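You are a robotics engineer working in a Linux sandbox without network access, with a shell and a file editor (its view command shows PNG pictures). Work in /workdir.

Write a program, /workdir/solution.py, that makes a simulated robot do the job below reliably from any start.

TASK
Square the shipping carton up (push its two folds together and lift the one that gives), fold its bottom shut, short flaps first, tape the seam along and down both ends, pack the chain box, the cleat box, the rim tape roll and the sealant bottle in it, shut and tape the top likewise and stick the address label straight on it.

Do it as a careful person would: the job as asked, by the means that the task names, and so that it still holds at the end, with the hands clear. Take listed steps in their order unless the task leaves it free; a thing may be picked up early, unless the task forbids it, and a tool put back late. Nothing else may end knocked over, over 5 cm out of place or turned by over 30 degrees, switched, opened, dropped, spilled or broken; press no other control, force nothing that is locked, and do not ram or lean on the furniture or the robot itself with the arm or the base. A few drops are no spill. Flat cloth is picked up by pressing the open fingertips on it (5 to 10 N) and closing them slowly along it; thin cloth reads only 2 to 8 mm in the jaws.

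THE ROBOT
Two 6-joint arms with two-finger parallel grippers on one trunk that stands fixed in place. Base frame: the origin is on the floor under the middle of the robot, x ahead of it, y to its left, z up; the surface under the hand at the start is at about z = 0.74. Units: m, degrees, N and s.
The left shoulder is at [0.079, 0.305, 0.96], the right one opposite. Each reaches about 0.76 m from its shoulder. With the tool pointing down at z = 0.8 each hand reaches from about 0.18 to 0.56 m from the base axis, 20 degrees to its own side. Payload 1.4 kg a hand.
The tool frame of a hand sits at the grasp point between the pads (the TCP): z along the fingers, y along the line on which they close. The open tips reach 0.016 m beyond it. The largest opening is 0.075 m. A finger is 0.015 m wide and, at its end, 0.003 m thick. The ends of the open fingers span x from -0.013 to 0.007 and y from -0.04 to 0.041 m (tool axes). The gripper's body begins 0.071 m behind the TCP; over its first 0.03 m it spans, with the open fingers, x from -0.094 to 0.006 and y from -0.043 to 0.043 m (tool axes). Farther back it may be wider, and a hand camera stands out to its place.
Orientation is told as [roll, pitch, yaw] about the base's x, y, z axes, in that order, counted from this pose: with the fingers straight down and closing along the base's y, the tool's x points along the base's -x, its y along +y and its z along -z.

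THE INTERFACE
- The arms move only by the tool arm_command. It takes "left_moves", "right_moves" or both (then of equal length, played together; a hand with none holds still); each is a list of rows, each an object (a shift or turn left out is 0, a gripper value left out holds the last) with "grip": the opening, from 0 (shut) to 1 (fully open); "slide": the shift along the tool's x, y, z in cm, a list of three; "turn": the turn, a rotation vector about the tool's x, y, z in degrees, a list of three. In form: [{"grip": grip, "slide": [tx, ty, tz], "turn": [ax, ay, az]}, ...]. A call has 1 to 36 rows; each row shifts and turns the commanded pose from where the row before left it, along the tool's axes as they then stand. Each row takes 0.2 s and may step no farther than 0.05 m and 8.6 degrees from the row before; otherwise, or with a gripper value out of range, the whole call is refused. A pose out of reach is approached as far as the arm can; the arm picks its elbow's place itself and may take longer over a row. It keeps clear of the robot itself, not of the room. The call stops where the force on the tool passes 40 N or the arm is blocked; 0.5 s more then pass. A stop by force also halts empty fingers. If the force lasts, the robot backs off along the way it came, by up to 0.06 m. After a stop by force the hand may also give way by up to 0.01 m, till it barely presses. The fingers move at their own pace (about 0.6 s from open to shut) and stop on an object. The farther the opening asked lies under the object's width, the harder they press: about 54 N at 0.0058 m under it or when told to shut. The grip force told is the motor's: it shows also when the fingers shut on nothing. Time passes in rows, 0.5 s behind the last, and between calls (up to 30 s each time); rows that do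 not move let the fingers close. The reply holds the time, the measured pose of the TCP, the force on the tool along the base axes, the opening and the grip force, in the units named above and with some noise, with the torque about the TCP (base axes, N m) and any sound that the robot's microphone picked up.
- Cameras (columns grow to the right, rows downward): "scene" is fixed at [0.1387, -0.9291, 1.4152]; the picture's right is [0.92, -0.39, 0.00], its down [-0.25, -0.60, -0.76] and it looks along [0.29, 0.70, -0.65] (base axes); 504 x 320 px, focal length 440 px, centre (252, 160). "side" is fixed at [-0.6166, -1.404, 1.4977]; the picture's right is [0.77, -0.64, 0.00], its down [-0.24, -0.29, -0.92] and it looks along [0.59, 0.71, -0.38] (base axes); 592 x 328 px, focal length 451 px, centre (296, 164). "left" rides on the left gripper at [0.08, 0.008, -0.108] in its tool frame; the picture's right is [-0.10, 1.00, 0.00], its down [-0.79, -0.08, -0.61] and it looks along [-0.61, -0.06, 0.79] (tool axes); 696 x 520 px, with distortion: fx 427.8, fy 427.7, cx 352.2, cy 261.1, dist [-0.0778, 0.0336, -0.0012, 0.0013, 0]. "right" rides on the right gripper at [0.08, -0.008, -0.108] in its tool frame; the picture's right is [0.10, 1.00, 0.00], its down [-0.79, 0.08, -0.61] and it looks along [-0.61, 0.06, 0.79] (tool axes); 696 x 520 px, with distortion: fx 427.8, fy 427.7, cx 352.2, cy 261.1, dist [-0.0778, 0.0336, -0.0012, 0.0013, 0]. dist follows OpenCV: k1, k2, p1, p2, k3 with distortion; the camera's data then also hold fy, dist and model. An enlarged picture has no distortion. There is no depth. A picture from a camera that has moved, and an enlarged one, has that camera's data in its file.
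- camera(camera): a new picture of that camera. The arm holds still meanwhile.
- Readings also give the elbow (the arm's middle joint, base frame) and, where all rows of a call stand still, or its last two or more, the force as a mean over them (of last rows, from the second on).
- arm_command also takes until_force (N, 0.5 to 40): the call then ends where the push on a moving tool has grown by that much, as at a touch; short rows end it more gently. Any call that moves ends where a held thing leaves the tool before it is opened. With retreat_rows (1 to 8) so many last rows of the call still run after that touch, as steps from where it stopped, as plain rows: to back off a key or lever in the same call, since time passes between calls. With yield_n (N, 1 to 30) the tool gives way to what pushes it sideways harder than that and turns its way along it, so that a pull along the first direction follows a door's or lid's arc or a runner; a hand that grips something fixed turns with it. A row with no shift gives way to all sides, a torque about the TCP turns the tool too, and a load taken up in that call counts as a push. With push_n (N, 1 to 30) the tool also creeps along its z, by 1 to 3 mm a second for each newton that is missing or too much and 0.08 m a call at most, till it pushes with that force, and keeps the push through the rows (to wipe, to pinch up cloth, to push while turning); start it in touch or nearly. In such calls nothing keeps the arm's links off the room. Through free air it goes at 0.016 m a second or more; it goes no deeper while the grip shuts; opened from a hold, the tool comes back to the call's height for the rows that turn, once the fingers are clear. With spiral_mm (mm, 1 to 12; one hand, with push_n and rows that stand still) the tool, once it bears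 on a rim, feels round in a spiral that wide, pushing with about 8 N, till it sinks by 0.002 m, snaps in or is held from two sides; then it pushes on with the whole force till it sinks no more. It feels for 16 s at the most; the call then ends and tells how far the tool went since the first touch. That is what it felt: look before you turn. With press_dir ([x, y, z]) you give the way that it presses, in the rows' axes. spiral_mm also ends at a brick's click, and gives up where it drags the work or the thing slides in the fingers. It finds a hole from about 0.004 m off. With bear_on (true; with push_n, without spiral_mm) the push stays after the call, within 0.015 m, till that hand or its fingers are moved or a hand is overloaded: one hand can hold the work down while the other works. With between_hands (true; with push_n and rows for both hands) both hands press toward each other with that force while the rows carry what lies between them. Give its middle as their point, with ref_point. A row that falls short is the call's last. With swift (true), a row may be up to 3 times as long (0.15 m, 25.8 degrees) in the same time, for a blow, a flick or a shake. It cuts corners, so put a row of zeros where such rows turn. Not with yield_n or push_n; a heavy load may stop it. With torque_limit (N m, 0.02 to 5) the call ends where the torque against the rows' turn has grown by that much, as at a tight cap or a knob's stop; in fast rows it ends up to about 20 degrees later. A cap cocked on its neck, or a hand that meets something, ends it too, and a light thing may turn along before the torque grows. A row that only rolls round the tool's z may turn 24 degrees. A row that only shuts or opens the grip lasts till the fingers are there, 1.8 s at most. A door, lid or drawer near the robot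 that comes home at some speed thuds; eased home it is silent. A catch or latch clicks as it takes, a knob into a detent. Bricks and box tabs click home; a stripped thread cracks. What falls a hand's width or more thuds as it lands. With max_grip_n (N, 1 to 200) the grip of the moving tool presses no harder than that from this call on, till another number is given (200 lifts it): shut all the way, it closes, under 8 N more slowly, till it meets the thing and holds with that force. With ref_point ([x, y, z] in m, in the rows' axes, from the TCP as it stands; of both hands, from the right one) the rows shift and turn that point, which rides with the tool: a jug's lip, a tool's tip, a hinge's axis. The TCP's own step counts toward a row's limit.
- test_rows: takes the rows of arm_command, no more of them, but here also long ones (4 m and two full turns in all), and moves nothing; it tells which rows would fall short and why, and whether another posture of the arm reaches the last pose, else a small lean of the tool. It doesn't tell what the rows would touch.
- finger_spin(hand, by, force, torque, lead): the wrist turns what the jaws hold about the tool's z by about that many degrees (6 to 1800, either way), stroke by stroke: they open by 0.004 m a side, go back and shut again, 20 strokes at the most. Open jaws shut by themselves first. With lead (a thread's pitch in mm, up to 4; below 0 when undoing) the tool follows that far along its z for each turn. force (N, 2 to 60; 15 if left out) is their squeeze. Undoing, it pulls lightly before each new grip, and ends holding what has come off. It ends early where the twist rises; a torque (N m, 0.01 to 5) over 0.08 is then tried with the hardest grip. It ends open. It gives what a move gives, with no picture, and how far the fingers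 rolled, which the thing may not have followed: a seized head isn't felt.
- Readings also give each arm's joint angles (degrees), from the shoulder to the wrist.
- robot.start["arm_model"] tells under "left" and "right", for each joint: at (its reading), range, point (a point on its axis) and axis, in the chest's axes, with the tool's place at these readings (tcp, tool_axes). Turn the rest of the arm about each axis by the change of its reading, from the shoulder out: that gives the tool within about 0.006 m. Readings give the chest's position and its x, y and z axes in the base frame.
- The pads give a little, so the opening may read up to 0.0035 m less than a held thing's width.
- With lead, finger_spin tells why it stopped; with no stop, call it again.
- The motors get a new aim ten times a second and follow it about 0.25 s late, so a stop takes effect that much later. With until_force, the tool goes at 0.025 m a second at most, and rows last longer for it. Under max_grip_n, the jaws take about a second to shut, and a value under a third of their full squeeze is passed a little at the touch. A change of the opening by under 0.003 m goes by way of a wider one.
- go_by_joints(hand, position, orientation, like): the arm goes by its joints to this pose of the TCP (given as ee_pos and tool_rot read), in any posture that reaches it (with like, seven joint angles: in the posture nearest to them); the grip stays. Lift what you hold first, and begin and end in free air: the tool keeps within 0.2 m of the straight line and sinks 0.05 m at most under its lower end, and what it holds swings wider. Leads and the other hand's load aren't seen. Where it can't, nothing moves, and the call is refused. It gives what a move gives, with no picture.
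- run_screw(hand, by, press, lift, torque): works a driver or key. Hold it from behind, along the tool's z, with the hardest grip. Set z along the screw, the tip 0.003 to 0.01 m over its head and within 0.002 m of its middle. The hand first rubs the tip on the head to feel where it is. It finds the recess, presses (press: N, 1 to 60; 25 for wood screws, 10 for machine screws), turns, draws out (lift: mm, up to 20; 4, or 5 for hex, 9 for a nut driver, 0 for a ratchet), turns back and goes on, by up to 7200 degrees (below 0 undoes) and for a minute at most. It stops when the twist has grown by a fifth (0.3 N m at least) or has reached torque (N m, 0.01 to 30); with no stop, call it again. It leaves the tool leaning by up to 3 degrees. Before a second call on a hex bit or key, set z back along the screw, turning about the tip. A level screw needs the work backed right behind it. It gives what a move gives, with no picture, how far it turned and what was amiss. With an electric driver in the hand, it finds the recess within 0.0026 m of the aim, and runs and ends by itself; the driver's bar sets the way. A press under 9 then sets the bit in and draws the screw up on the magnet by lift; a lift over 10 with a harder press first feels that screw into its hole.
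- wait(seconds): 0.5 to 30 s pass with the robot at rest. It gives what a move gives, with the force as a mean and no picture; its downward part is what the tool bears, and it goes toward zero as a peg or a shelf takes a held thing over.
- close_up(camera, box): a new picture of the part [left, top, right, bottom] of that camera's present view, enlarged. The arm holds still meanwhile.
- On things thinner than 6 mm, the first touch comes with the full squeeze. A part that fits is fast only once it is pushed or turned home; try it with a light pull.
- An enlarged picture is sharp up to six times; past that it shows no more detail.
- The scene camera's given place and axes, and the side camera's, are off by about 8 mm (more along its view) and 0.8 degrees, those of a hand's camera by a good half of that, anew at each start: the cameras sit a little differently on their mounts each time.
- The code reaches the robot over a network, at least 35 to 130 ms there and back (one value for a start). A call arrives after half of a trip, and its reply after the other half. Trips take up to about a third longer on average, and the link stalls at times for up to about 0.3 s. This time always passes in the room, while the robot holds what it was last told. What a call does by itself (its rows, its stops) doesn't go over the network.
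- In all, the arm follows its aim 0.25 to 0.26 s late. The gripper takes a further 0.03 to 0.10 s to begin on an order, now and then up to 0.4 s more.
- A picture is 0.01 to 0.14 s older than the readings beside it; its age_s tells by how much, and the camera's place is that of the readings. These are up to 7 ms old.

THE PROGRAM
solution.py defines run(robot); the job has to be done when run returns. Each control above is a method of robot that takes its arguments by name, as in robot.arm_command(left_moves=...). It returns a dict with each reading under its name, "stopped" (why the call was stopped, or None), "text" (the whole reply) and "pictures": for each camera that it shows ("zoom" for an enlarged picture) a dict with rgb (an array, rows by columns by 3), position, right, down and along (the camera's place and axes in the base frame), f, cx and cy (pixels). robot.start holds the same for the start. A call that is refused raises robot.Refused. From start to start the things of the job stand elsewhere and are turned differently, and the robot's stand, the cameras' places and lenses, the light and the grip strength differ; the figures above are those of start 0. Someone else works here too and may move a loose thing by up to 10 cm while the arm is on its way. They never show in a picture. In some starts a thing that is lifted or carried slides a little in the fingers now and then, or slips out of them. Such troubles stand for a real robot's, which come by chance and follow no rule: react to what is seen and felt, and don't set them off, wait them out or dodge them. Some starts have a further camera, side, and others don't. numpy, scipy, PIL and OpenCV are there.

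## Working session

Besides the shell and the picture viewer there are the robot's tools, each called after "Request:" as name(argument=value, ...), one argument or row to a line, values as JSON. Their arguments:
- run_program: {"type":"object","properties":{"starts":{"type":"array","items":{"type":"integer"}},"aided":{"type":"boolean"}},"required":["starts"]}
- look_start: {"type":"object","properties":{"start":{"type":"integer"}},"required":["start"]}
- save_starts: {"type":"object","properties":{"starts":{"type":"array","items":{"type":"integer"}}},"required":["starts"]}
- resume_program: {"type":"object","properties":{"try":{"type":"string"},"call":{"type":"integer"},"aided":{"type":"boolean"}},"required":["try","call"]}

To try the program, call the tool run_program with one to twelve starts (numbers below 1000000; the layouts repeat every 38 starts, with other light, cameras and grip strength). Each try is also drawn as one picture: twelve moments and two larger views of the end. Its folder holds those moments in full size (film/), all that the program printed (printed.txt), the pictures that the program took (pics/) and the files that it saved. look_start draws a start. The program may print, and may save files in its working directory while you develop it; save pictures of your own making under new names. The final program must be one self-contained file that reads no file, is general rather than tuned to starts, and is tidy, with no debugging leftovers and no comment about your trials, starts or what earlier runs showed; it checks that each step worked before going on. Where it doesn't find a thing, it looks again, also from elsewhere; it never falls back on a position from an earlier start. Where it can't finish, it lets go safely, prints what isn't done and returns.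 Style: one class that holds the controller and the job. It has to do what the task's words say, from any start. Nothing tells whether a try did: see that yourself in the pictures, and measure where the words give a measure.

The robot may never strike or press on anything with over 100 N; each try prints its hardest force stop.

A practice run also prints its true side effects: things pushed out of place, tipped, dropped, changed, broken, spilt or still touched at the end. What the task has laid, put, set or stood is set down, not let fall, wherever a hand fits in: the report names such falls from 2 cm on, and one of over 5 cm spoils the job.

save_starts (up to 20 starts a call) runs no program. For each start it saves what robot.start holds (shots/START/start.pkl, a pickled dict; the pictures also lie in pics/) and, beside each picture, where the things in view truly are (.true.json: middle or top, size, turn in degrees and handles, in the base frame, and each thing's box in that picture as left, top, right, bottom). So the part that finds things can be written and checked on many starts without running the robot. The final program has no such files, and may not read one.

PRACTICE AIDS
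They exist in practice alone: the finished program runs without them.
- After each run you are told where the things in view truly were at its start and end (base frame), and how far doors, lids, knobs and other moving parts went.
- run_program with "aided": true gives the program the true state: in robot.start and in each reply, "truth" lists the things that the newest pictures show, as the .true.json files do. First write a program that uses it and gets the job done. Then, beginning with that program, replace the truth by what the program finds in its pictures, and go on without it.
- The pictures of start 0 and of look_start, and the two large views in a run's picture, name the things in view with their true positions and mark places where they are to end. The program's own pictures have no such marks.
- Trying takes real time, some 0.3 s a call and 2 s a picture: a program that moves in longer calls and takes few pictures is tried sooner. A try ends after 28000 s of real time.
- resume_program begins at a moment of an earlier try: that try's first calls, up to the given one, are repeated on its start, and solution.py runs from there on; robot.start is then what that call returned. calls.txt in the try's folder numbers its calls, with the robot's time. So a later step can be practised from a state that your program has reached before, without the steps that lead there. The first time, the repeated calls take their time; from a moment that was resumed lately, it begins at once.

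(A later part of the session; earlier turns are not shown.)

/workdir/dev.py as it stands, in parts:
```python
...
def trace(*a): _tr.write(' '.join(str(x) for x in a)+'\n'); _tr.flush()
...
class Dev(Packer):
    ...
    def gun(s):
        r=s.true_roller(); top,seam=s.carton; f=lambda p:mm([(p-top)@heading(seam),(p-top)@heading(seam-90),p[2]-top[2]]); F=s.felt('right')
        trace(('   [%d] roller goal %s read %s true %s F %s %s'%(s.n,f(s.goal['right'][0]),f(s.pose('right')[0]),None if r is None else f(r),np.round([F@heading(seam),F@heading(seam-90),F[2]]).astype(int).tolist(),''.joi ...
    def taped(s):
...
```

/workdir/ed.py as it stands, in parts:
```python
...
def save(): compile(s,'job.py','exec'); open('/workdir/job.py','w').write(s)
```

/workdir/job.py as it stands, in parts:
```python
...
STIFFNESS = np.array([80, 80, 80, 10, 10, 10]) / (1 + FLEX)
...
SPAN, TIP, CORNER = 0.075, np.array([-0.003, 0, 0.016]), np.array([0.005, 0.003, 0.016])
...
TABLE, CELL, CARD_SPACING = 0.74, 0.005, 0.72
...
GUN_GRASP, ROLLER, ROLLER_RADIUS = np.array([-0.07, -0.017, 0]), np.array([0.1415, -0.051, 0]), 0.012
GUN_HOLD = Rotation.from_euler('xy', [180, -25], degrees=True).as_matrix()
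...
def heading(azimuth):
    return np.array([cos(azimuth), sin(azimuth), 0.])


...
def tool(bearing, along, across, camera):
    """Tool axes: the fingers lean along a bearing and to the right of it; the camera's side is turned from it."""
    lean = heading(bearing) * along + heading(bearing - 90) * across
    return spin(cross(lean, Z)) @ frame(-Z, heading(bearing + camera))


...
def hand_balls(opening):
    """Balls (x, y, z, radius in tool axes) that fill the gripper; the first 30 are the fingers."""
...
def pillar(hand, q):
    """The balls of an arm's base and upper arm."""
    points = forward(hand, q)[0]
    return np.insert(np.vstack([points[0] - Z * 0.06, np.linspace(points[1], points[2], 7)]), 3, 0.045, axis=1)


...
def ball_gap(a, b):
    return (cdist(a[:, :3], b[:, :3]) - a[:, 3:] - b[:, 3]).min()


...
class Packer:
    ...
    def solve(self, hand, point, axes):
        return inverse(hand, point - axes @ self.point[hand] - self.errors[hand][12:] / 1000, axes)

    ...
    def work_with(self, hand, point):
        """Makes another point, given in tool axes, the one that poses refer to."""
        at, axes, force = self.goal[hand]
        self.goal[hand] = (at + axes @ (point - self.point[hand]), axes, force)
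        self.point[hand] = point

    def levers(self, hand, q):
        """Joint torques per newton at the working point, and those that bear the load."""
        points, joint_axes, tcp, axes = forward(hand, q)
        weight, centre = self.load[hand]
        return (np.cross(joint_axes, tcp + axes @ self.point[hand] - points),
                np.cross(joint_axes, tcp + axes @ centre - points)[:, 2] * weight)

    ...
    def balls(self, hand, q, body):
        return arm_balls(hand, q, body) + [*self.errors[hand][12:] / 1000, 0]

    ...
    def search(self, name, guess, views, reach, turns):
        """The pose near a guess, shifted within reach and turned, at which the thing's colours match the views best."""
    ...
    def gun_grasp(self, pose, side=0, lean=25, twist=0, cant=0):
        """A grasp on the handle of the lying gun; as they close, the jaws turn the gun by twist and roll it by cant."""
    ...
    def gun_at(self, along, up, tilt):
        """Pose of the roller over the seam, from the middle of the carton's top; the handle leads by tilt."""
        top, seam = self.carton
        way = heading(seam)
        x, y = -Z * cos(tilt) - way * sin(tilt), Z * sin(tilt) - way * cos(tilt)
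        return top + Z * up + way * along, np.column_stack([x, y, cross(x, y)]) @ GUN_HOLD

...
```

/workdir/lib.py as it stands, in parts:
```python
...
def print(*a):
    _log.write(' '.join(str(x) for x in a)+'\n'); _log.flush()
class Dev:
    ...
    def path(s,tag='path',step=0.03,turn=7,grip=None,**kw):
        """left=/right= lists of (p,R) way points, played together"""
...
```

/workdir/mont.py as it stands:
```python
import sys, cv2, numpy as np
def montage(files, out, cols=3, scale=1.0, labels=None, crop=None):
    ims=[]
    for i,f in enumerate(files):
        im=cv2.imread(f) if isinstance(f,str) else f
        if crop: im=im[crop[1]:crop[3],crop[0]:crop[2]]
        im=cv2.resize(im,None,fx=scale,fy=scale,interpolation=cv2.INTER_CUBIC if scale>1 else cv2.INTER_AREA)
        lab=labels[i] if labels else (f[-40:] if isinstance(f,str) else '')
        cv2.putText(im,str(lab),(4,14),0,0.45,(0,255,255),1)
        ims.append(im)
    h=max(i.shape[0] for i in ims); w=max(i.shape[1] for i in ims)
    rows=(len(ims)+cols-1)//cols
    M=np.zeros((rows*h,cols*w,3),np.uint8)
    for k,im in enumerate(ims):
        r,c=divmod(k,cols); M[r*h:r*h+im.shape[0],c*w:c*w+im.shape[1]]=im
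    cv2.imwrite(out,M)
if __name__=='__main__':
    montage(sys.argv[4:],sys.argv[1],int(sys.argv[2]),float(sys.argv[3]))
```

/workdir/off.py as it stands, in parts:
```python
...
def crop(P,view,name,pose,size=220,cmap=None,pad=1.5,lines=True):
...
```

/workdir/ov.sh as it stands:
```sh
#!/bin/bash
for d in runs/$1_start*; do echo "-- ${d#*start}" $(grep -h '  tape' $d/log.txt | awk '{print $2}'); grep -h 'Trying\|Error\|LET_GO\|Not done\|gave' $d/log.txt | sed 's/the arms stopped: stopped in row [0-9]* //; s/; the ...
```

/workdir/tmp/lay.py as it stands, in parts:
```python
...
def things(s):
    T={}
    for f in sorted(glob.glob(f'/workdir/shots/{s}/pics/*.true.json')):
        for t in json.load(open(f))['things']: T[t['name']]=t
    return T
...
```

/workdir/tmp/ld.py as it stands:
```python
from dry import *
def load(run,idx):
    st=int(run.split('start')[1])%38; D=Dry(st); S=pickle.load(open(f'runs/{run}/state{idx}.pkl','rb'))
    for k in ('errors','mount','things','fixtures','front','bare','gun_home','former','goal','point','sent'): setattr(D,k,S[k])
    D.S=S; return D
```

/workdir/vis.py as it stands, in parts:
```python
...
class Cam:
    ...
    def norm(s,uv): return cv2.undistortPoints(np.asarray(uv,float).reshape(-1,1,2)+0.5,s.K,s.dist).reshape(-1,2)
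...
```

```bash
cd /workdir; ./ov.sh 082; echo; sed -n '/== 6/,$p' runs/082_start214/log.txt | cut -c1-200 | head -70
```

```text
-- 202 ############..## ################
-- 212 ################ ################
-- 213 ################ ################
tape the bottom: the arms stopped: the jaws are empty
-- 214
tape the bottom: (right hand): the held thing left the tool
tape the bottom: the tape gun is not to be found
tape the bottom: the tape gun is not to be found
tape the bottom: the tape gun is not to be found
tape the bottom: the tape gun is not to be found
tape the bottom: the tape gun is not to be found
Not done: tape the bottom, turn the carton over, pack the chain box, pack the cleat box, pack the rim tape roll, pack the sealant bottle, fold the sho
-- 215 ############..## ################
-- 216 ################ ################
-- 217 ############xx## ############..## ################
-- 218 ############..## ################
make room: (right hand): the held thing left the tool
tape the bottom: the tape does not follow round the corner
tape the bottom: the tape does not follow round the corner
-- 219 ################ ################
pack the sealant bottle: (left hand): the held thing left the tool
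-- 220 ############x### ############..## ################
make room: the cleat box is not in the jaws as it should be
-- 221 ################ ################
-- 222 ################ ################
make room: (left hand): the held thing left the tool
make room: the chain box is not where it was
pack the sealant bottle: (left hand): the held thing left the tool

== 6 tape the bottom [call 361, t 752, real 1110, cpu 140]
   [367] found tape gun 3v 0.98/218 u0.4 [447 -623 769] 11  err [3 1 0] 0.6
   take right tape gun [385, -652, 753] open 75 worth 2.6
   [370] glance tape gun 1v 1.00/100 u0.6 [446 -625 769] 11  err [3 0 0] 0.6
   [370] glance tape gun 1v 1.00/100 u0.6 [446 -625 769] 11  err [3 -1 0] 0.6
   !! TROUBLE  ['tape:1802', 'lay_strip:1742', 'sight_roller:1665', 'travel:652', 'move:531', 'act:539']
   [382] at |l [387 -125 946] e[0 0 0] a0 F[0 -1 -3] w53 |r [516 -520 886] e[0 0 0] a0 F[1 1 -1]
        bB=73 fB=74 lB=93 rB=93 fT=2 lT=0 bW=93 lW=87 rW=87 ([376, -213, 869], -43.0, 90)
Trying to tape the bottom: the arms stopped: stopped in row 23 (right hand): the held thing left the tool; the commanded pose is now the measured one
   resync left None
   resync right None
   [398] MISSED tape gun 3v 0.26/299 u0.7 [580 -500 769] 140  err [-8 -6 -20] -3.7 tilt 90
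   [400] MISSED tape gun 4v 0.25/359 u0.7 [580 -501 769] 141  err [-8 -7 -20] -3.2 tilt 90
   [400] MISSED tape gun 2v 0.26/136 u1.1 [585 -501 769] 141  err [-3 -6 -20] -2.8 tilt 90
   [404] MISSED tape gun 7v 0.23/625 u0.6 [580 -501 769] 141  err [-8 -6 -20] -3.4 tilt 90
   [406] MISSED tape gun 8v 0.20/736 u0.6 [580 -501 769] 141  err [-8 -7 -20] -3.1 tilt 90
   [406] MISSED tape gun 4v 0.20/315 u1.1 [576 -510 769] 146  err [-12 -15 -20] 1.7 tilt 90
Trying to tape the bottom: the tape gun is not to be found
   [413] MISSED tape gun 3v 0.27/301 u0.7 [578 -503 769] 142  err [-9 -9 -20] -2.1 tilt 90
   [415] MISSED tape gun 4v 0.28/362 u0.6 [578 -503 769] 142  err [-10 -9 -20] -2.0 tilt 90
   [415] MISSED tape gun 2v 0.29/129 u1.5 [583 -502 769] 142  err [-5 -7 -20] -2.2 tilt 90
   [419] MISSED tape gun 7v 0.24/624 u0.6 [579 -503 769] 142  err [-9 -9 -20] -2.2 tilt 90
   [421] MISSED tape gun 8v 0.22/692 u0.6 [578 -503 769] 142  err [-9 -9 -20] -2.0 tilt 90
   [421] MISSED tape gun 4v 0.18/265 u1.5 [585 -501 769] 142  err [-2 -6 -20] -2.0 tilt 90
Trying to tape the bottom: the tape gun is not to be found
   [429] MISSED tape gun 3v 0.39/242 u1.4 [592 -483 769] 129  err [4 11 -20] -15.4 tilt 90
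   [431] MISSED tape gun 4v 0.22/314 u1.0 [584 -501 769] 139  err [-3 -7 -20] -5.2 tilt 90
   [431] MISSED tape gun 2v 0.35/133 u1.5 [587 -502 769] 138  err [-1 -7 -20] -5.8 tilt 90
   [435] MISSED tape gun 7v 0.22/568 u0.6 [579 -501 769] 141  err [-8 -7 -20] -3.5 tilt 90
   [437] MISSED tape gun 8v 0.20/637 u0.7 [583 -501 769] 139  err [-5 -7 -20] -5.0 tilt 90
   [437] MISSED tape gun 4v 0.21/260 u1.4 [588 -502 769] 138  err [0 -7 -20] -6.0 tilt 90
Trying to tape the bottom: the tape gun is not to be found
   [446] MISSED tape gun 3v 0.24/288 u0.7 [584 -501 769] 139  err [-3 -6 -20] -5.3 tilt 90
   [448] MISSED tape gun 4v 0.26/354 u0.7 [584 -501 769] 139  err [-3 -7 -20] -5.1 tilt 90
   [448] MISSED tape gun 2v 0.27/160 u1.0 [585 -501 769] 139  err [-2 -6 -20] -4.7 tilt 90
   [452] MISSED tape gun 7v 0.22/628 u0.5 [584 -501 769] 139  err [-4 -6 -20] -4.5 tilt 90
   [454] MISSED tape gun 8v 0.22/685 u0.5 [584 -501 769] 140  err [-4 -6 -20] -4.3 tilt 90
   [454] MISSED tape gun 4v 0.21/293 u0.9 [585 -500 769] 140  err [-2 -6 -20] -3.9 tilt 90
Trying to tape the bottom: the tape gun is not to be found
   [461] MISSED tape gun 3v 0.27/296 u0.8 [579 -502 769] 141  err [-9 -7 -20] -3.0 tilt 90
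   [463] MISSED tape gun 4v 0.24/359 u0.8 [579 -504 769] 142  err [-9 -9 -20] -1.7 tilt 90
   [463] MISSED tape gun 2v 0.27/132 u1.3 [581 -504 769] 143  err [-7 -9 -20] -1.0 tilt 90
   [467] MISSED tape gun 7v 0.21/629 u0.7 [579 -503 769] 142  err [-9 -8 -20] -1.8 tilt 90
   [469] MISSED tape gun 8v 0.21/697 u0.7 [579 -503 769] 143  err [-8 -8 -20] -1.3 tilt 90
   [469] MISSED tape gun 4v 0.21/275 u1.1 [576 -507 769] 146  err [-12 -12 -20] 2.3 tilt 90
Trying to tape the bottom: the tape gun is not to be found
        bB=53 fB=53 lB=93 rB=93 fT=2 rT=-0 bW=93 rW=87 ([376, -213, 869], -43.0, 90)
Not done: tape the bottom, turn the carton over, pack the chain box, pack the cleat box, pack the rim tape roll, pack the sealant bottle, fold the short top flaps, fold the long top flaps, tape the to
finished t 1040 real 1486 cpu 175 mem 200
```

```bash
cd /workdir; ls runs/082_start214/pics | grep png | tail -16 | tr '\n' ' '; python3 - <<'EOF'
from PIL import Image
im=Image.open('/workdir/runs/082_start214/film.png'); print(im.size); im.crop((0,600,640,1000)).resize((960,600)).save('/workdir/tmp/a.png')
EOF
f=($(ls runs/082_start214/pics/*.png | tail -10)); python3 mont.py tmp/m.png 3 0.7 tmp/a.png ${f[0]} ${f[1]} ${f[3]} ${f[4]} ${f[5]}; grep -n "gun\|GUN" job.py | cut -c1-170 | head -50
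```

```text
492_right.png 493_zoom.png 494_zoom.png 496_right.png 498_right.png 499_zoom.png 500_zoom.png 502_right.png 508_right.png 509_zoom.png 510_zoom.png 512_right.png 514_right.png 515_zoom.png 516_zoom.png 518_right.png (1280, 1000)
78:# Tape gun, in its own axes (x from the handle to the roller, z up as it lies): where it is held, its roller and its bulk.
79:GUN_GRASP, ROLLER, ROLLER_RADIUS = np.array([-0.07, -0.017, 0]), np.array([0.1415, -0.051, 0]), 0.012
80:GUN_HOLD = Rotation.from_euler('xy', [180, -25], degrees=True).as_matrix()
82:GUN_TILTS = {-0.04: (15,), 0: (22,), 0.035: (30,), 0.07: (43,), 0.095: (50,)}
83:GUN_STYLES = ((0, 25), (180, -35), (0, 10), (180, -45), (0, -10), (0, -30))
84:GUN_BALLS = np.array([[-0.14, -0.017, 0, 0.02], [-0.11, -0.017, 0, 0.02], [-0.04, -0.017, 0, 0.02], [0.036, 0.009, 0, 0.058],
305:    'tape gun': ('red', lambda: ([block((-0.151, -0.023), (-0.0275, -0.0075), (-0.014, 0.016)), drum(0.0354, (0.024, 0.026), 0.0364, 0.01)],
338:    elif name == 'tape gun':
428:        self.front = self.bare = self.gun_home = self.former = self.seen_at = self.laying = None
987:        hands = ['right'] if name == 'tape gun' else HANDS if 'carton' in name else [HANDS[bool(guesses[0][1] < -0.1)]]
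1094:        guesses = {'card': (card + np.r_[0.04, np.zeros(5)], 0.2, 0), 'tape gun': ([0.48, flat[1] - 0.4, TABLE + 0.029, 0, 0, 0], 0.2, 180),
1101:        self.gun_home = self.things['tape gun']
1567:    # ---- the tape gun ----
1569:    def gun_grasp(self, pose, side=0, lean=25, twist=0, cant=0):
1570:        """A grasp on the handle of the lying gun; as they close, the jaws turn the gun by twist and roll it by cant."""
1573:        at, way = np.r_[pose[:2], TABLE + 0.029] + turn(Z, pose[3]) @ GUN_GRASP + axes @ TIP, axes[:, 2] * 0.08
1575:                         [part[1:] for part in self.obstacles('tape gun')])
1576:        return SimpleNamespace(hand='right', name='tape gun', worth=worth, pose=(at, axes), home=None, way=way, width=0.022, opening=opening,
1577:                               play=0.04, squeeze=200, cargo=np.c_[(GUN_BALLS[:, :3] - GUN_GRASP) @ hold, GUN_BALLS[:, 3]],
1578:                               load=(4.5, (X * 0.02 - GUN_GRASP) @ hold))
1581:        return max((self.gun_grasp(pose, twist=twist) for twist in range(0, 25, 4)), key=lambda grasp: min(grasp.worth, 2))
1583:    def gun_yard(self, yaw):
1584:        """A pose of the gun that is well inside the table and well within reach."""
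1588:        """Carries the gun, level and low, to where it is swung up and down, for it can be picked up again from there."""
1589:        point, axes = self.gun_grasp(self.gun_yard(60)).pose
1592:    def fetch_gun(self):
1593:        """Takes the gun in whatever way the hand can, and lays it at home or else better than it lay; tells whether that could be done."""
1594:        lying, options = self.things['tape gun'], []
1595:        places = [(0, self.gun_home), *((2 + abs(yaw - 40) / 30, self.gun_yard(yaw)) for yaw in range(-110, 221, 30))]
1596:        for style in GUN_STYLES:
1598:                                for cant in (0, -15, 15, -30, 30) for grasp in [self.gun_grasp(lying, *style, twist, cant)]), key=lambda pair: pair[0])
1600:                there = self.gun_grasp(pose, *style, 12 * (not cost))
1610:    def take_gun(self):
1613:            grasp, home = self.working_grasp(self.look_for('tape gun')), self.working_grasp(self.gun_home)
1618:                return self.work_with('right', (ROLLER - GUN_GRASP) @ GUN_HOLD)
1619:            if not self.fetch_gun():
1621:        raise Trouble('the tape gun lies out of reach')
1623:    def tidy_gun(self):
1624:        """Sees to it that the gun lies where it was found; tells whether it does."""
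1626:            off = self.look_for('tape gun') - self.gun_home
1629:            if not self.fetch_gun():
1633:    def gun_at(self, along, up, tilt):
1638:        return top + Z * up + way * along, np.column_stack([x, y, cross(x, y)]) @ GUN_HOLD
1665:        self.travel('right', *self.gun_at(-LONG - ROLLER_RADIUS, 0.04, 15))
1679:            raise Trouble('the tape gun does not sit in the hand as it should')
1686:            (at, axes), normal = self.gun_at(along, up, tilt), unit(force) if force.any() else NONE
1694:                    raise Trouble('the tape gun is caught')
1702:            side, down, tilt = np.sign(length), abs(length) - edge, tilt or blend(GUN_TILTS, length)[0]
1720:            lead(np.sign(start) * (edge + ROLLER_RADIUS + 0.007), BOARD / 2 + ROLLER_RADIUS + 0.006, blend(GUN_TILTS, start)[0])
1740:        self.take_gun()
```

View /workdir/tmp/m.png

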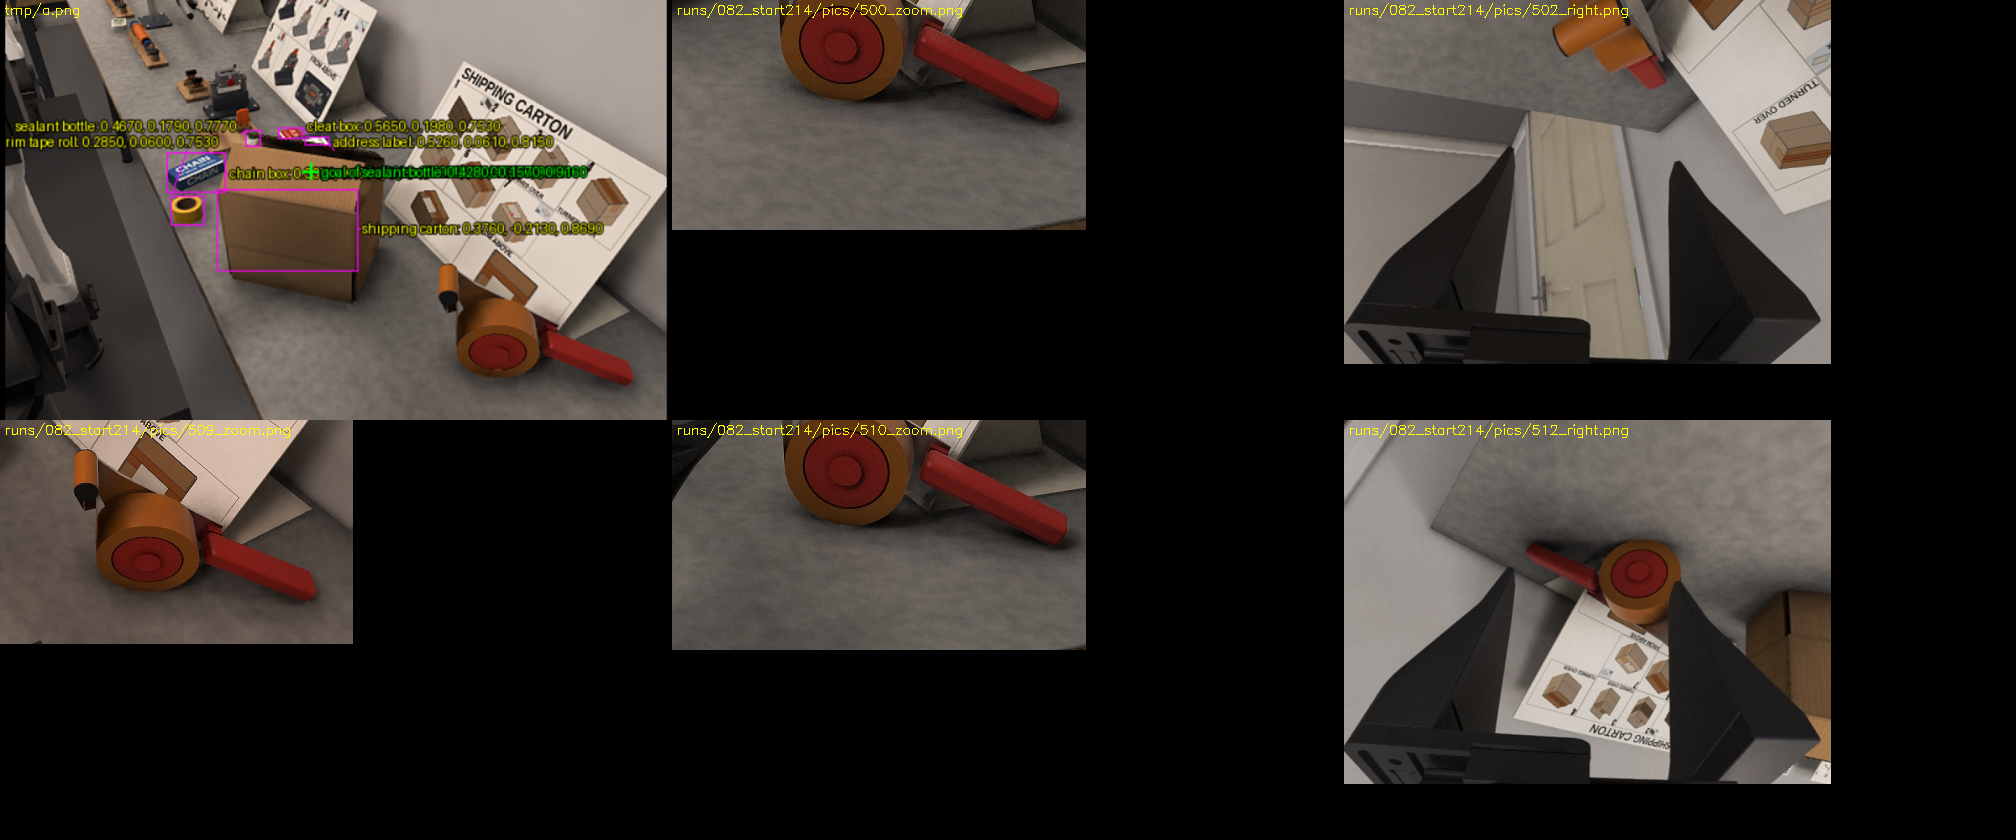

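```bash
cd /workdir; grep -n "TROUBLE\|  tape \|sight" runs/082_start218/log.txt | cut -c1-160 | head; awk '/hold_down/{c++} c>=2 && c<=2' runs/082_start218/trace.txt | grep "roller\|brace" | head -42 | cut -c1-130 | sed 's/ roller goal//'; for d in runs/082_*; do echo -n "${d#*start}: "; grep -o "L[0-9]*$" $d/trace.txt | tr -d L | sort -n | tail -1; done | tr '\n' ' '
```

```text
24:   !! TROUBLE  ['clear:1536', 'set_aside:1515', 'take:690', 'go:556', 'move:531', 'act:539']
80:   [436] sight match 0.89 seen [-6, 42] off [6, -2] edge -7 slit 0.26 at -4
81:   !! TROUBLE  ['tape:1802', 'lay_strip:1760', 'take_round:1737']
92:   [559] sight match 0.85 seen [-4, 40] off [4, 0] edge -4 slit 0.01 at 0
93:   !! TROUBLE  ['tape:1802', 'lay_strip:1760', 'take_round:1737']
106:   [698] sight match 0.89 seen [-6, 41] off [5, 0] edge -4 slit 0.01 at 0
109:   tape ############..##
182:   [1149] sight match 0.90 seen [-3, 41] off [4, -1] edge -7 slit 0.23 at -5
185:   tape ################
   [434] sight_roller:1665 |r [490 -237 960] e[3 1 -1] a0 F[0 0 0] w22
   [435] sight_roller:1666 |r [486 -239 961] e[0 0 0] a0 F[0 0 1] w22
   [436] [-117 0 40] read [-117 0 40] true [-113 -14 42] F [0 0 1]  L96
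   [437] [-144 6 -46] read [-142 10 -42] true [-138 -1 -41] F [0 0 0]  L96
   [438] [-124 6 -45] read [-127 10 -43] true [-126 -2 -42] F [0 0 0]  L96
   [439] [-117 4 -47] read [-122 8 -43] true [-119 -3 -43] F [5 0 -1]  L80
   [440] [-122 3 -30] read [-121 0 -33] true [-118 -11 -32] F [5 0 0]  rip L80
   [441] [-121 6 -8] read [-122 2 -10] true [-119 -9 -10] F [5 1 0]  rip L80
   [442] [-122 8 -2] read [-122 4 -6] true [-120 -9 -4] F [5 1 0]  L80
   [443] [-127 10 -1] read [-126 13 1] true [-125 2 3] F [0 0 0]  L96
   [444] [-129 6 18] read [-130 10 20] true [-126 -1 21] F [0 0 0]  L96
   [445] [-93 3 16] read [-95 7 18] true [-93 -6 19] F [0 0 0]  L96
   [446] [-92 3 10] read [-93 6 14] true [-92 -6 14] F [0 0 -4]  rip L96
   [447] [-92 2 12] read [-95 6 15] true [-91 -5 14] F [0 0 -7]  L96
   [448] [-81 2 15] read [-90 5 15] true [-87 -9 14] F [1 -1 -6]  L96
   [449] [-57 3 15] read [-69 1 15] true [-66 -12 14] F [1 0 -6]  rip L96
   [450] [-34 6 15] read [-47 4 15] true [-46 -10 14] F [1 0 -6]  rip rip L96
   [453] brace:1655 |l [400 -78 957] e[1 2 2] a0 F[0 -1 -1]
   [454] brace:1656 |l [401 -78 931] e[3 2 1] a1 F[0 -1 -14]
   [455] [9 7 15] read [0 3 16] true [2 -11 14] F [1 0 -7]  rip rip L78
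   [456] [42 9 16] read [35 4 15] true [36 -11 13] F [1 -1 -5]  rip rip L78
   [457] [75 10 15] read [70 6 15] true [71 -7 13] F [2 -1 -5]  rip rip L78
   [458] [106 10 15] read [103 9 15] true [104 -4 13] F [2 -2 -5]  rip rip L78
   [459] [104 8 15] read [103 8 15] true [104 -5 13] F [2 -2 -5]  L78
   [460] [102 6 15] read [103 9 15] true [105 -5 12] F [2 -2 -5]  L78
   [461] [100 5 15] read [102 8 15] true [105 -5 13] F [1 -2 -5]  L78
   [462] [98 3 20] read [95 2 18] true [98 -10 18] F [1 -1 1]  L78
   [463] [123 6 22] read [119 6 23] true [120 -6 24] F [2 -3 2]  L78
   [464] [123 6 -14] read [121 6 -10] true [122 -6 -10] F [1 -1 1]  L78
   [465] [118 6 -16] read [120 6 -16] true [122 -3 -13] F [-3 1 0]  L78
   [466] [115 6 -14] read [110 1 -14] true [112 -7 -9] F [-5 1 1]  rip L79
   [467] [110 8 -24] read [111 8 -22] true [111 0 -16] F [-5 1 0]  L79
   [468] [111 7 -45] read [111 9 -42] true [112 1 -37] F [-4 -1 1]  L79
   [469] [116 5 -46] read [112 6 -44] true [117 -5 -46] F [2 -3 1]  L79
   [470] [120 5 19] read [117 6 20] true [122 -6 17] F [2 -2 2]  L79
   [471] [77 5 18] read [77 7 22] true [83 -5 18] F [0 0 0]  L79
   [472] [76 5 12] read [75 9 16] true [79 -4 13] F [2 -3 -2]  rip L79
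   [473] [99 3 15] read [94 3 15] true [93 -11 15] F [3 -3 -5]  rip L79
   [474] [101 5 15] read [94 3 15] true [95 -10 13] F [3 -2 -5]  L79
   [475] [102 7 15] read [95 4 15] true [97 -9 13] F [2 -2 -5]  L79
   [476] [104 8 20] read [99 7 21] true [102 -4 20] F [2 -2 2]  L79
   [477] [124 7 20] read [118 6 20] true [120 -6 21] F [3 -3 2]  L79
202: 99 212: 98 213: 102 214: 215: 101 216: 103 217: 99 218: 98 219: 98 220: 101 221: 97 222: 98 
```

```bash
cd /workdir; cat > tmp/fc.py <<'EOF'
import re,glob,sys
for r in sys.argv[1:]:
  for d in sorted(glob.glob(f'runs/{r}_*')):
    out=[];prev=None
    for l in open(d+'/trace.txt'):
        m=re.search(r'goal \[(.*?)\] read \[(.*?)\] true \[(.*?)\] F \[(.*?)\]',l)
        if not m: continue
        g,rd,t,F=[list(map(int,x.split())) for x in m.groups()]
        if g[0]>112 and g[2]>15 and prev and prev[0][0]<112 and prev[0][2]>0: out.append(' air%s'%F)
        if g[0]>100 and -50<g[2]<-38 and F[0]<-2: out.append(' wall t%d F%s'%(t[0],F))
        prev=(g,)
    print(d[5:8],d.split('start')[1],''.join(out).replace(', ',' ')[:170])
EOF
python3 tmp/fc.py 080 082; sed -n '/== 6/,/== 7/p' runs/082_start218/log.txt | grep "found carton\|bB=" | cut -c1-170
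```

```text
080 100  air[2 -3 2] air[0 -1 0] wall t122 F[-6 1 -1]
080 101  air[1 -1 2] wall t116 F[-6 1 -1]
080 106  air[1 -2 1] wall t112 F[-7 3 -2] air[-1 2 -1] wall t122 F[-8 4 -2] wall t123 F[-8 5 -2]
080 126  air[0 0 0] wall t111 F[-7 2 -2] air[0 0 0] wall t110 F[-6 0 -2] wall t111 F[-6 1 -1] air[0 0 0] wall t116 F[-7 3 -2] air[1 -2 1] wall t125 F[-6 2 -1]
080 129  air[1 -1 0] wall t120 F[-7 3 -2] wall t121 F[-3 -4 1]
080 151  air[1 -1 0] wall t113 F[-6 1 -1] air[2 -3 1] wall t124 F[-4 -2 0]
080 153  air[0 -1 0] wall t122 F[-6 2 -2] wall t122 F[-5 -2 -1]
080 154  air[-1 1 0] wall t115 F[-7 3 -2] air[0 0 0] wall t123 F[-4 -1 0] wall t122 F[-5 0 0] wall t125 F[-6 1 -2]
080 155  air[-1 1 -1] wall t117 F[-6 1 -2] air[2 -3 0] wall t121 F[-4 -3 0]
080 158  air[-1 1 -1] wall t124 F[-6 2 -1] air[0 0 0] wall t123 F[-6 0 -1]
080 159  wall t115 F[-7 1 -2] wall t123 F[-7 2 -2]
080 160  air[1 -2 1] wall t116 F[-5 0 0] wall t122 F[-3 -2 1]
082 202  air[-1 1 -1] wall t117 F[-8 4 -2] air[-2 3 -1] wall t125 F[-9 7 -3]
082 212  air[1 -2 0] wall t116 F[-6 1 -1]
082 213  air[1 -1 0] wall t124 F[-5 0 -1] air[1 -1 0] wall t122 F[-6 0 -1]
082 214 
082 215  air[-1 1 0] wall t118 F[-6 2 -1] air[1 -1 0] wall t123 F[-5 0 0]
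082 216  air[2 -3 1] wall t121 F[-3 -3 1]
082 217  air[1 -1 1] wall t115 F[-6 1 -1] wall t115 F[-6 1 0] wall t119 F[-5 0 0] air[1 -1 1] wall t114 F[-6 1 0] air[2 -1 2] wall t122 F[-5 0 0] wall t124 F[-5 0 0]
082 218  air[2 -3 2] wall t112 F[-4 -1 1] air[3 -3 2] wall t112 F[-5 1 -1] wall t111 F[-6 1 -1] air[1 0 0] wall t114 F[-4 -2 1] air[2 -3 1] wall t112 F[-3 -2 1] wall t112 F[-4 -2
082 219  air[0 0 -1] air[0 1 0] wall t122 F[-5 0 -1]
082 220  wall t119 F[-4 -1 0] wall t119 F[-4 -1 1]
082 221  air[1 -2 0] wall t122 F[-5 -1 -1] air[0 0 -1] wall t121 F[-5 -1 -1]
082 222  air[1 -2 1] wall t121 F[-5 0 0] air[1 -1 -6] wall t121 F[-4 -2 0] wall t121 F[-4 -1 0]
        bB=90 fB=90 lB=94 rB=93 bT=0 lT=0 bW=93 lW=87 ([375, -214, 869], -38.0, 90)
   [536] found carton 4v 0.85/492 u0.3 [411 -161 741] 141 [2 -1 92 92 92 93] err [2 3 0] -0.8
        bB=90 fB=90 lB=94 rB=93 bT=-0 lT=0 bW=92 lW=88 ([390, -219, 869], -33.0, 90)
   [655] found carton 4v 0.80/646 u0.3 [423 -164 741] 146 [2 1 92 92 90 91] err [3 1 0] -0.6
   [674] found carton 4v 0.86/534 u0.3 [411 -145 740] 137 [2 1 92 92 87 87] err [2 2 -1] -0.0
   [751] found carton 4v 0.79/643 u0.3 [425 -147 740] 143 [3 0 92 92 87 89] err [3 2 -1] 0.2
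```

```bash
cd /workdir; cat > tmp/cp.py <<'EOF'
import pickle,glob,numpy as np,os
for run in ('079','080','082'):
  for a,b in ((6,7),(14,15)):
    o=[]
    for r in sorted(glob.glob(f'runs/{run}_*')):
        if os.path.exists(f'{r}/state{b}.pkl'):
            c,d=(pickle.load(open(f'{r}/state{i}.pkl','rb'))['things']['carton'] for i in (a,b))
            w=np.array([np.cos(np.radians(c[3])),np.sin(np.radians(c[3]))]); m=(d[:2]-c[:2])*1000
            o.append('%.0f,%.0f,%.0f°'%(m@w,m@[w[1],-w[0]],d[3]-c[3]))
    print(run,a,' '.join(o))
EOF
./py tmp/cp.py; for s in 217 220; do echo == $s; awk '/hold_down/{c++} c==2' runs/082_start$s/trace.txt | grep "roller goal" | head -34 | cut -c1-130 | sed 's/ roller goal//; s/ L[0-9]*$//; s/ *\[[0-9]*\] //' | paste - - | column -t -s$'\t' | cut -c1-200; done
```

```text
079 6 -11,-1,4° -13,-0,6° -12,-5,5° -5,-1,2° -6,-4,2° -11,-3,3° -5,-1,3° -5,-4,2° -7,1,2° -6,-0,2° -10,-2,3° -9,0,3°
079 14 0,-1,-0° 1,0,0° 0,-2,-0° 0,-0,0° 2,1,0° 2,1,0° -0,-2,-0° 1,3,0° 0,0,-0° 0,-0,0° -0,1,-0°
080 6 -16,-1,4° -13,3,6° -11,-3,3° -21,-2,6° -7,-1,2° -11,-1,4° -6,-0,2° -66,-201,-11° -6,1,3° -6,-1,3° -10,-1,3° -9,1,3°
080 14 -0,-2,-0° 1,-1,0° 1,-5,-1° 0,2,-0° 2,-1,-0° -0,2,0° -0,-2,0° 1,-1,-1° 1,-2,-1° 0,-1,0° 2,-0,0°
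082 6 -7,4,3° -7,5,4° -5,5,3° -6,2,3° -6,8,5° -16,12,11° -10,25,6° -5,4,5° -13,14,7° -1,3,0° -2,4,3°
082 14 1,-1,-0° -0,-1,0° 0,0,0° 1,-1,-0° -1,1,0° -0,-1,-0° 1,-1,-0° 2,1,0° 1,0,0° 0,-2,-0° -1,-0,-0°
== 217
== 220bash: column: command not found
bash: column: command not found
```

```bash
cd /workdir; sed -n 296,331p job.py | cut -c1-190; sed -n '/^    def find(/,/^    def shows_inside/p;/^    def find_lost/,/^    def check_unmoved/p' job.py
```

```text
LABEL = block((-0.038, 0.038), (-0.057, 0.057), [0])
# What can be found in pictures: its colour, and a function that gives its convex parts of that colour and its other parts.
SHAPES = {
    'flat carton': ('brown', tube_shape), 'carton': ('brown', carton_shape), 'sealant bottle': ('green', bottle_shape),
    'fingers': ('black', finger_shape), 'card': ('white', lambda: ([block((0, 0.306), (-0.21, 0.21), (-0.003, 0))], [])),
    'chain box': ('blue', lambda: box_shape('chain box')), 'cleat box': ('red', lambda: box_shape('cleat box')),
    'rim tape roll': ('yellow', lambda: ([drum(0.0275, (-0.0135, 0.0135))], [])),
    'tape gun': ('red', lambda: ([block((-0.151, -0.023), (-0.0275, -0.0075), (-0.014, 0.016)), drum(0.0354, (0.024, 0.026), 0.0364, 0.01)],
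                                 [drum(0.055, (-0.025, 0.024), 0.0364, 0.01)])),
    'address label': ('white', lambda: ([LABEL], [block((-0.06, 0.06), (-0.034, 0.084), (-0.075, 0))])),
    'loose label': ('white', lambda: ([LABEL], []))}


def axes_of(pose):
    """A pose is x, y, z, yaw, pitch and roll, and then whatever else the thing's shape depends on."""
    return spin(Z * pose[3]) @ spin(Y * pose[4]) @ spin(X * pose[5])


def doubt_of(name, pose):
    """How far the pose of a thing that stands on the table may be off; a round one has no yaw to be found."""
    shape = {'carton': [0, 5, 0.002, 4, 4, 4, 4], 'flat carton': 0.1 * pose[6:]}.get(name, [])
    return np.r_[0.02, 0.02, 0.0005, 10 * (name not in ROUND or pose[4] != 0), 0, 0, shape]


def solids(name, pose):
    """The corners of a thing's parts in the base frame, and for each part its range of them and whether it has the thing's colour."""
    painted, plain = SHAPES[name][1](*pose[6:])
    ends = np.cumsum([0, *map(len, painted + plain)])
    return pose[:3] + np.vstack(painted + plain) @ axes_of(pose).T, [(a, b, i < len(painted)) for i, (a, b) in enumerate(zip(ends, ends[1:]))]


def bounds(name, pose):
    """Boxes (centre, axes, half sizes) that enclose a thing's parts."""
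    boxes = []
    def find(self, name, views, guesses, reach=0.12, swing=180):
        """Looks for a thing in these views, around the guesses at its pose, and notes where it is; tells whether it was found."""
        best = None
        for rank, guess in enumerate(guesses):
            doubt = doubt_of(name, guess)
            if name == 'card':
                searched = self.search_card(guess, views, reach)
            else:
                searched = self.search(name, guess, views, reach, range(-swing, swing + 1, 6) if doubt[3] else [0])
                searched = self.search(name, searched, views, 0.04, range(-6, 7, 3) if doubt[3] else [0])
            for start in [guess, searched] + ([searched + np.r_[NONE, 180, 0, 0]] if name.endswith('box') else []):
                fit = self.refine(name, start, doubt, views)
                fit.worth = fit.share - (fit.unsure > 0.003) - bool(rank) * (0.1 if name in GOODS else 0.02)
                best = fit if best is None or fit.worth > best.worth else best
            if best.share > 0.85 and name != 'carton':
                break
        if best.share < 0.55 or best.unsure > 0.003:
            return False
        self.things[name] = best.pose
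        self.lost.discard(name)
        return True

    def look_for(self, name, guesses=None, swing=180):
        """Finds a thing that may have moved, from more and more places."""
        guesses, views = guesses or (postures(name, self.things[name]) if name in GOODS else [self.things[name]]), []
        points = solids(name, guesses[0])[0]
        points = points[::len(points) // 30 + 1]
        hands = ['right'] if name == 'tape gun' else HANDS if 'carton' in name else [HANDS[bool(guesses[0][1] < -0.1)]]
        for hand in set(HANDS) - set(hands):
            self.rest(hand)
        for attempt in range(4):
            around = points + (points - guesses[0][:3]) * [1, 1, 0] * attempt * 0.04 / np.abs(points - guesses[0][:3]).max()
            for hand in hands:
                views += self.peer(hand, around, views, name)
            if attempt % 2 == 0:
                views += self.overviews(around)
            for some in [views] + [[view for view in views if view.camera in HANDS]] * (attempt % 2):
                if some and self.find(name, some, guesses, 0.12 + 0.1 * attempt, swing):
                    return self.things[name]
        raise Trouble(f'the {name} is not to be found')

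    def shows_inside(self, name):
    def find_lost(self):
        """Finds what has left the hands, on the table or else in the carton, where it counts as packed."""
        for name in sorted(self.lost):
            near = name in GOODS and 'carton' in self.things and np.linalg.norm((self.things[name] - self.things['carton'][:6])[:2]) < 0.18
            if near and self.shows_inside(name):
                del self.things[name]
                self.lost.discard(name)
            else:
                self.look_for(name)

    def glance(self, name, hand):
        """Finds a thing once more from where the hand is about to take it, and gives that as a turn and a shift of the hand."""
        before, views, aside = self.things[name], [self.picture(hand)], 0.012 * heading(azimuth(self.goal[hand][1][:, 1]))
        fit, *others = (self.refine(name, before + np.r_[aside * way, NONE], doubt_of(name, before) / 4, views) for way in (0, 1, -1))
        fit = max([fit, *(other for other in others if other.share > fit.share + 0.1)], key=lambda fit: fit.share)
        if fit.share < 0.5 and fit.visible > 15:
            raise Trouble(f'the {name} is not where it was')
        after = self.things[name] = fit.pose
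        turned = turn(Z, after[3] - before[3])
        return lambda point, axes: (np.r_[after[:2], before[2]] + turned @ (point - before[:3]), turned @ axes)

    def check_unmoved(self, name):
```

```bash
cd /workdir; sed -n '/^    def search(/,/^    def search_card/p;/^    def look_again/,/^    def find_fingers/p' job.py; sed -n '/^def axes_of/,/^def [b-z]/p' job.py | head -8
```

```text
    def search(self, name, guess, views, reach, turns):
        """The pose near a guess, shifted within reach and turned, at which the thing's colours match the views best."""
        corners = solids(name, guess)[0]
        size = np.linalg.norm(corners - guess[:3], axis=1).max()
        cell = max(size / 25, 0.003)
        height, half = (corners[:, 2].max() * 2 + corners[:, 2].min()) / 3, int((size * 1.5 + 0.02) / cell)
        steps = np.arange(-half - int(reach / cell), half + int(reach / cell) + 1) * cell
        plane = block(guess[0] + steps, guess[1] + steps, [height]).reshape(len(steps), -1, 3)
        scores, witnesses = np.zeros((len(turns), len(steps) - 2 * half, len(steps) - 2 * half)), 2
        shapes = [solids(name, np.r_[guess[:3], guess[3] + by, guess[4:]]) for by in turns]
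        for view in views:
            place = self.camera_place(view)
            spots = pixels(view, place, plane)
            free = sample(view.free, spots) > 200
            seen = (sample(colour_map(view, SHAPES[name][0]), spots) - 0.3) * free
            witnesses = witnesses + cv2.blur(free.astype(np.float32), (half, half))[half:-half, half:-half]
            for score, (corners, parts) in zip(scores, shapes if free.any() else []):
                rays = corners - place[0]
                shadow = place[0] + rays * (height - place[0][2]) / np.minimum(rays[:, 2:], -0.02)
                image = render((2 * half + 1,) * 2, (shadow - guess[:3])[:, 1::-1] / cell + half, corners, parts, place[0])
                inside = (image == 2).astype(np.float32)
                around = np.maximum(cv2.dilate(inside, np.ones((7, 7))), image == 1) - inside
                weights = inside / max(inside.sum(), 1) - 0.8 * around / max(around.sum(), 1)
                score += cv2.matchTemplate(seen.astype(np.float32), weights.astype(np.float32), cv2.TM_CCORR)
        k, i, j = np.unravel_index((scores / witnesses).argmax(), scores.shape)
        return np.r_[guess[0] + steps[i + half], guess[1] + steps[j + half], guess[2], guess[3] + turns[k], guess[4:]]

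    def search_card(self, guess, views, reach):
    def look_again(self, fit, views, reach):
        boxes = self.obstacles(fit.name) if fit.name != 'fingers' else None
        fit.sights = [self.sight(fit.name, fit.pose, view, reach, boxes) for view in views]

    def refine(self, name, guess, doubt, views, reaches=(0.012, 0.006, 0.004)):
        fit = SimpleNamespace(name=name, pose=guess, guess=guess, doubt=doubt)
        for reach in reaches:
            self.look_again(fit, views, reach)
            self.adjust([fit])
        return fit

    def find_fingers(self, hand, picture):
def axes_of(pose):
    """A pose is x, y, z, yaw, pitch and roll, and then whatever else the thing's shape depends on."""
    return spin(Z * pose[3]) @ spin(Y * pose[4]) @ spin(X * pose[5])


def doubt_of(name, pose):
```

```bash
cd /workdir; sed -n '/^def postures/,/^def [a-oq-z]/p' job.py | head -14; cat > tmp/br.py <<'EOF'
from ld import *
import job
from job import *
D=load('080_start153',6)
D.work_with('left',TIP); D.point['right']=(ROLLER - GUN_GRASP) @ GUN_HOLD
g=D.gun_grasp(D.gun_home)
rb=np.vstack([hand_balls(0.022),g.cargo]); lb=hand_balls(0)
np.set_printoptions(precision=1,suppress=True,linewidth=160)
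out=[]
cases=[((.403,-.154),135),((.40,-.17),139),((.42,-.16),132),((.38,-.14),133)]
RB={}
for xy,seam in cases:
    D.things['carton'][:2]=xy; D.things['carton'][3]=seam; D.things['carton'][6]=0.075
    B=[]
    for al,up,t in ((.07,.0135,43),(.105,.0135,50),(.126,.02,50),(.1185,-.02,50),(.1185,-.052,50),(.1185,-.052,20),(.156,-.04,25)):
        q,_=D.solve('right',*D.gun_at(al,up,t)); B.append(np.vstack([D.balls('right',q,rb),pillar('right',q)]))
    RB[xy]=np.vstack(B)
for off in (-.02,0,.02):
 for aside in (0,.012,.024):
  for al in (-28,-33,-38):
   for ac in (-37,-43,-48):
    for roll in (0,20):
     L=[];M=[];C=[];T=[];W=[]
     for xy,seam in cases:
        top=np.r_[xy,TABLE+.181]; way=heading(seam)
        at, axes = top + Z * 0.009 + heading(seam - 90) * aside+way*off, tool(seam, al, ac, roll)
        q,m=D.solve('left',at,axes); lv,b=D.levers('left',q); t=lv@(-Z*11+way*2)/STIFFNESS; t0=lv@(-Z*11)/STIFFNESS
        bl=D.balls('left',q,lb)
        L.append(1000*np.linalg.norm(t@lv)); W.append(1000*np.linalg.norm(t0@lv)); M.append(m); C.append(1000*ball_gap(bl,RB[xy])); T.append(np.degrees(abs(t)).max())
     low=(bl[:len(lb),2]-bl[:len(lb),3]).min()-at[2]
     out.append((off*1000,aside*1000,al,ac,roll,W[0],max(L),min(M),min(C),max(T),low*1000))
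out=np.array(out)
for a in (0,12,24):
  ok=out[(out[:,1]==a)]
  for r in ok[np.argsort(-np.minimum(ok[:,7],ok[:,8]-8))][:4]: print(r)
EOF
./py tmp/br.py
```

```text
def postures(name, pose):
    """The poses in which one of the goods may lie at a place."""
    return [np.r_[pose[:2], TABLE + GOODS[name][0][up], pose[3], tilts]
            for up, tilts in ((2, (0, 0)), (0, (90, 0)), (1, (0, 90)))[:3 - (name in ROUND)]]


def goods_balls(name, pose):
[-20.    0.  -38.  -48.    0.   95.4 108.8  11.6   9.7   9.8  -5.7]
[-20.    0.  -38.  -43.    0.   97.5 112.3  11.9   4.1  10.2  -5.5]
[  0.    0.  -33.  -48.    0.   88.3 100.3   8.    0.9   8.7  -5.2]
[  0.    0.  -33.  -43.    0.   89.3 103.    8.4  -3.1   9.1  -5.1]
[-20.   12.  -38.  -48.    0.   94.2 107.    8.6  17.    9.6  -5.7]
[-20.   12.  -38.  -43.    0.   96.2 110.5   9.3  12.7  10.   -5.5]
[  0.   12.  -33.  -48.    0.   87.2  98.7   4.3   9.1   8.4  -5.2]
[-20.   12.  -38.  -37.    0.   98.5 114.2  10.    5.1  10.5  -5.3]
[-20.   24.  -38.  -37.    0.   97.2 112.5   7.5  14.9  10.3  -5.3]
[-20.   24.  -38.  -43.    0.   95.  108.7   6.2  20.4   9.8  -5.5]
[-20.   24.  -38.  -48.    0.   93.1 105.3   5.   25.3   9.3  -5.7]
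[  0.   24.  -38.  -48.    0.   89.3 101.9  19.2  12.7   9.3  -5.7]
```

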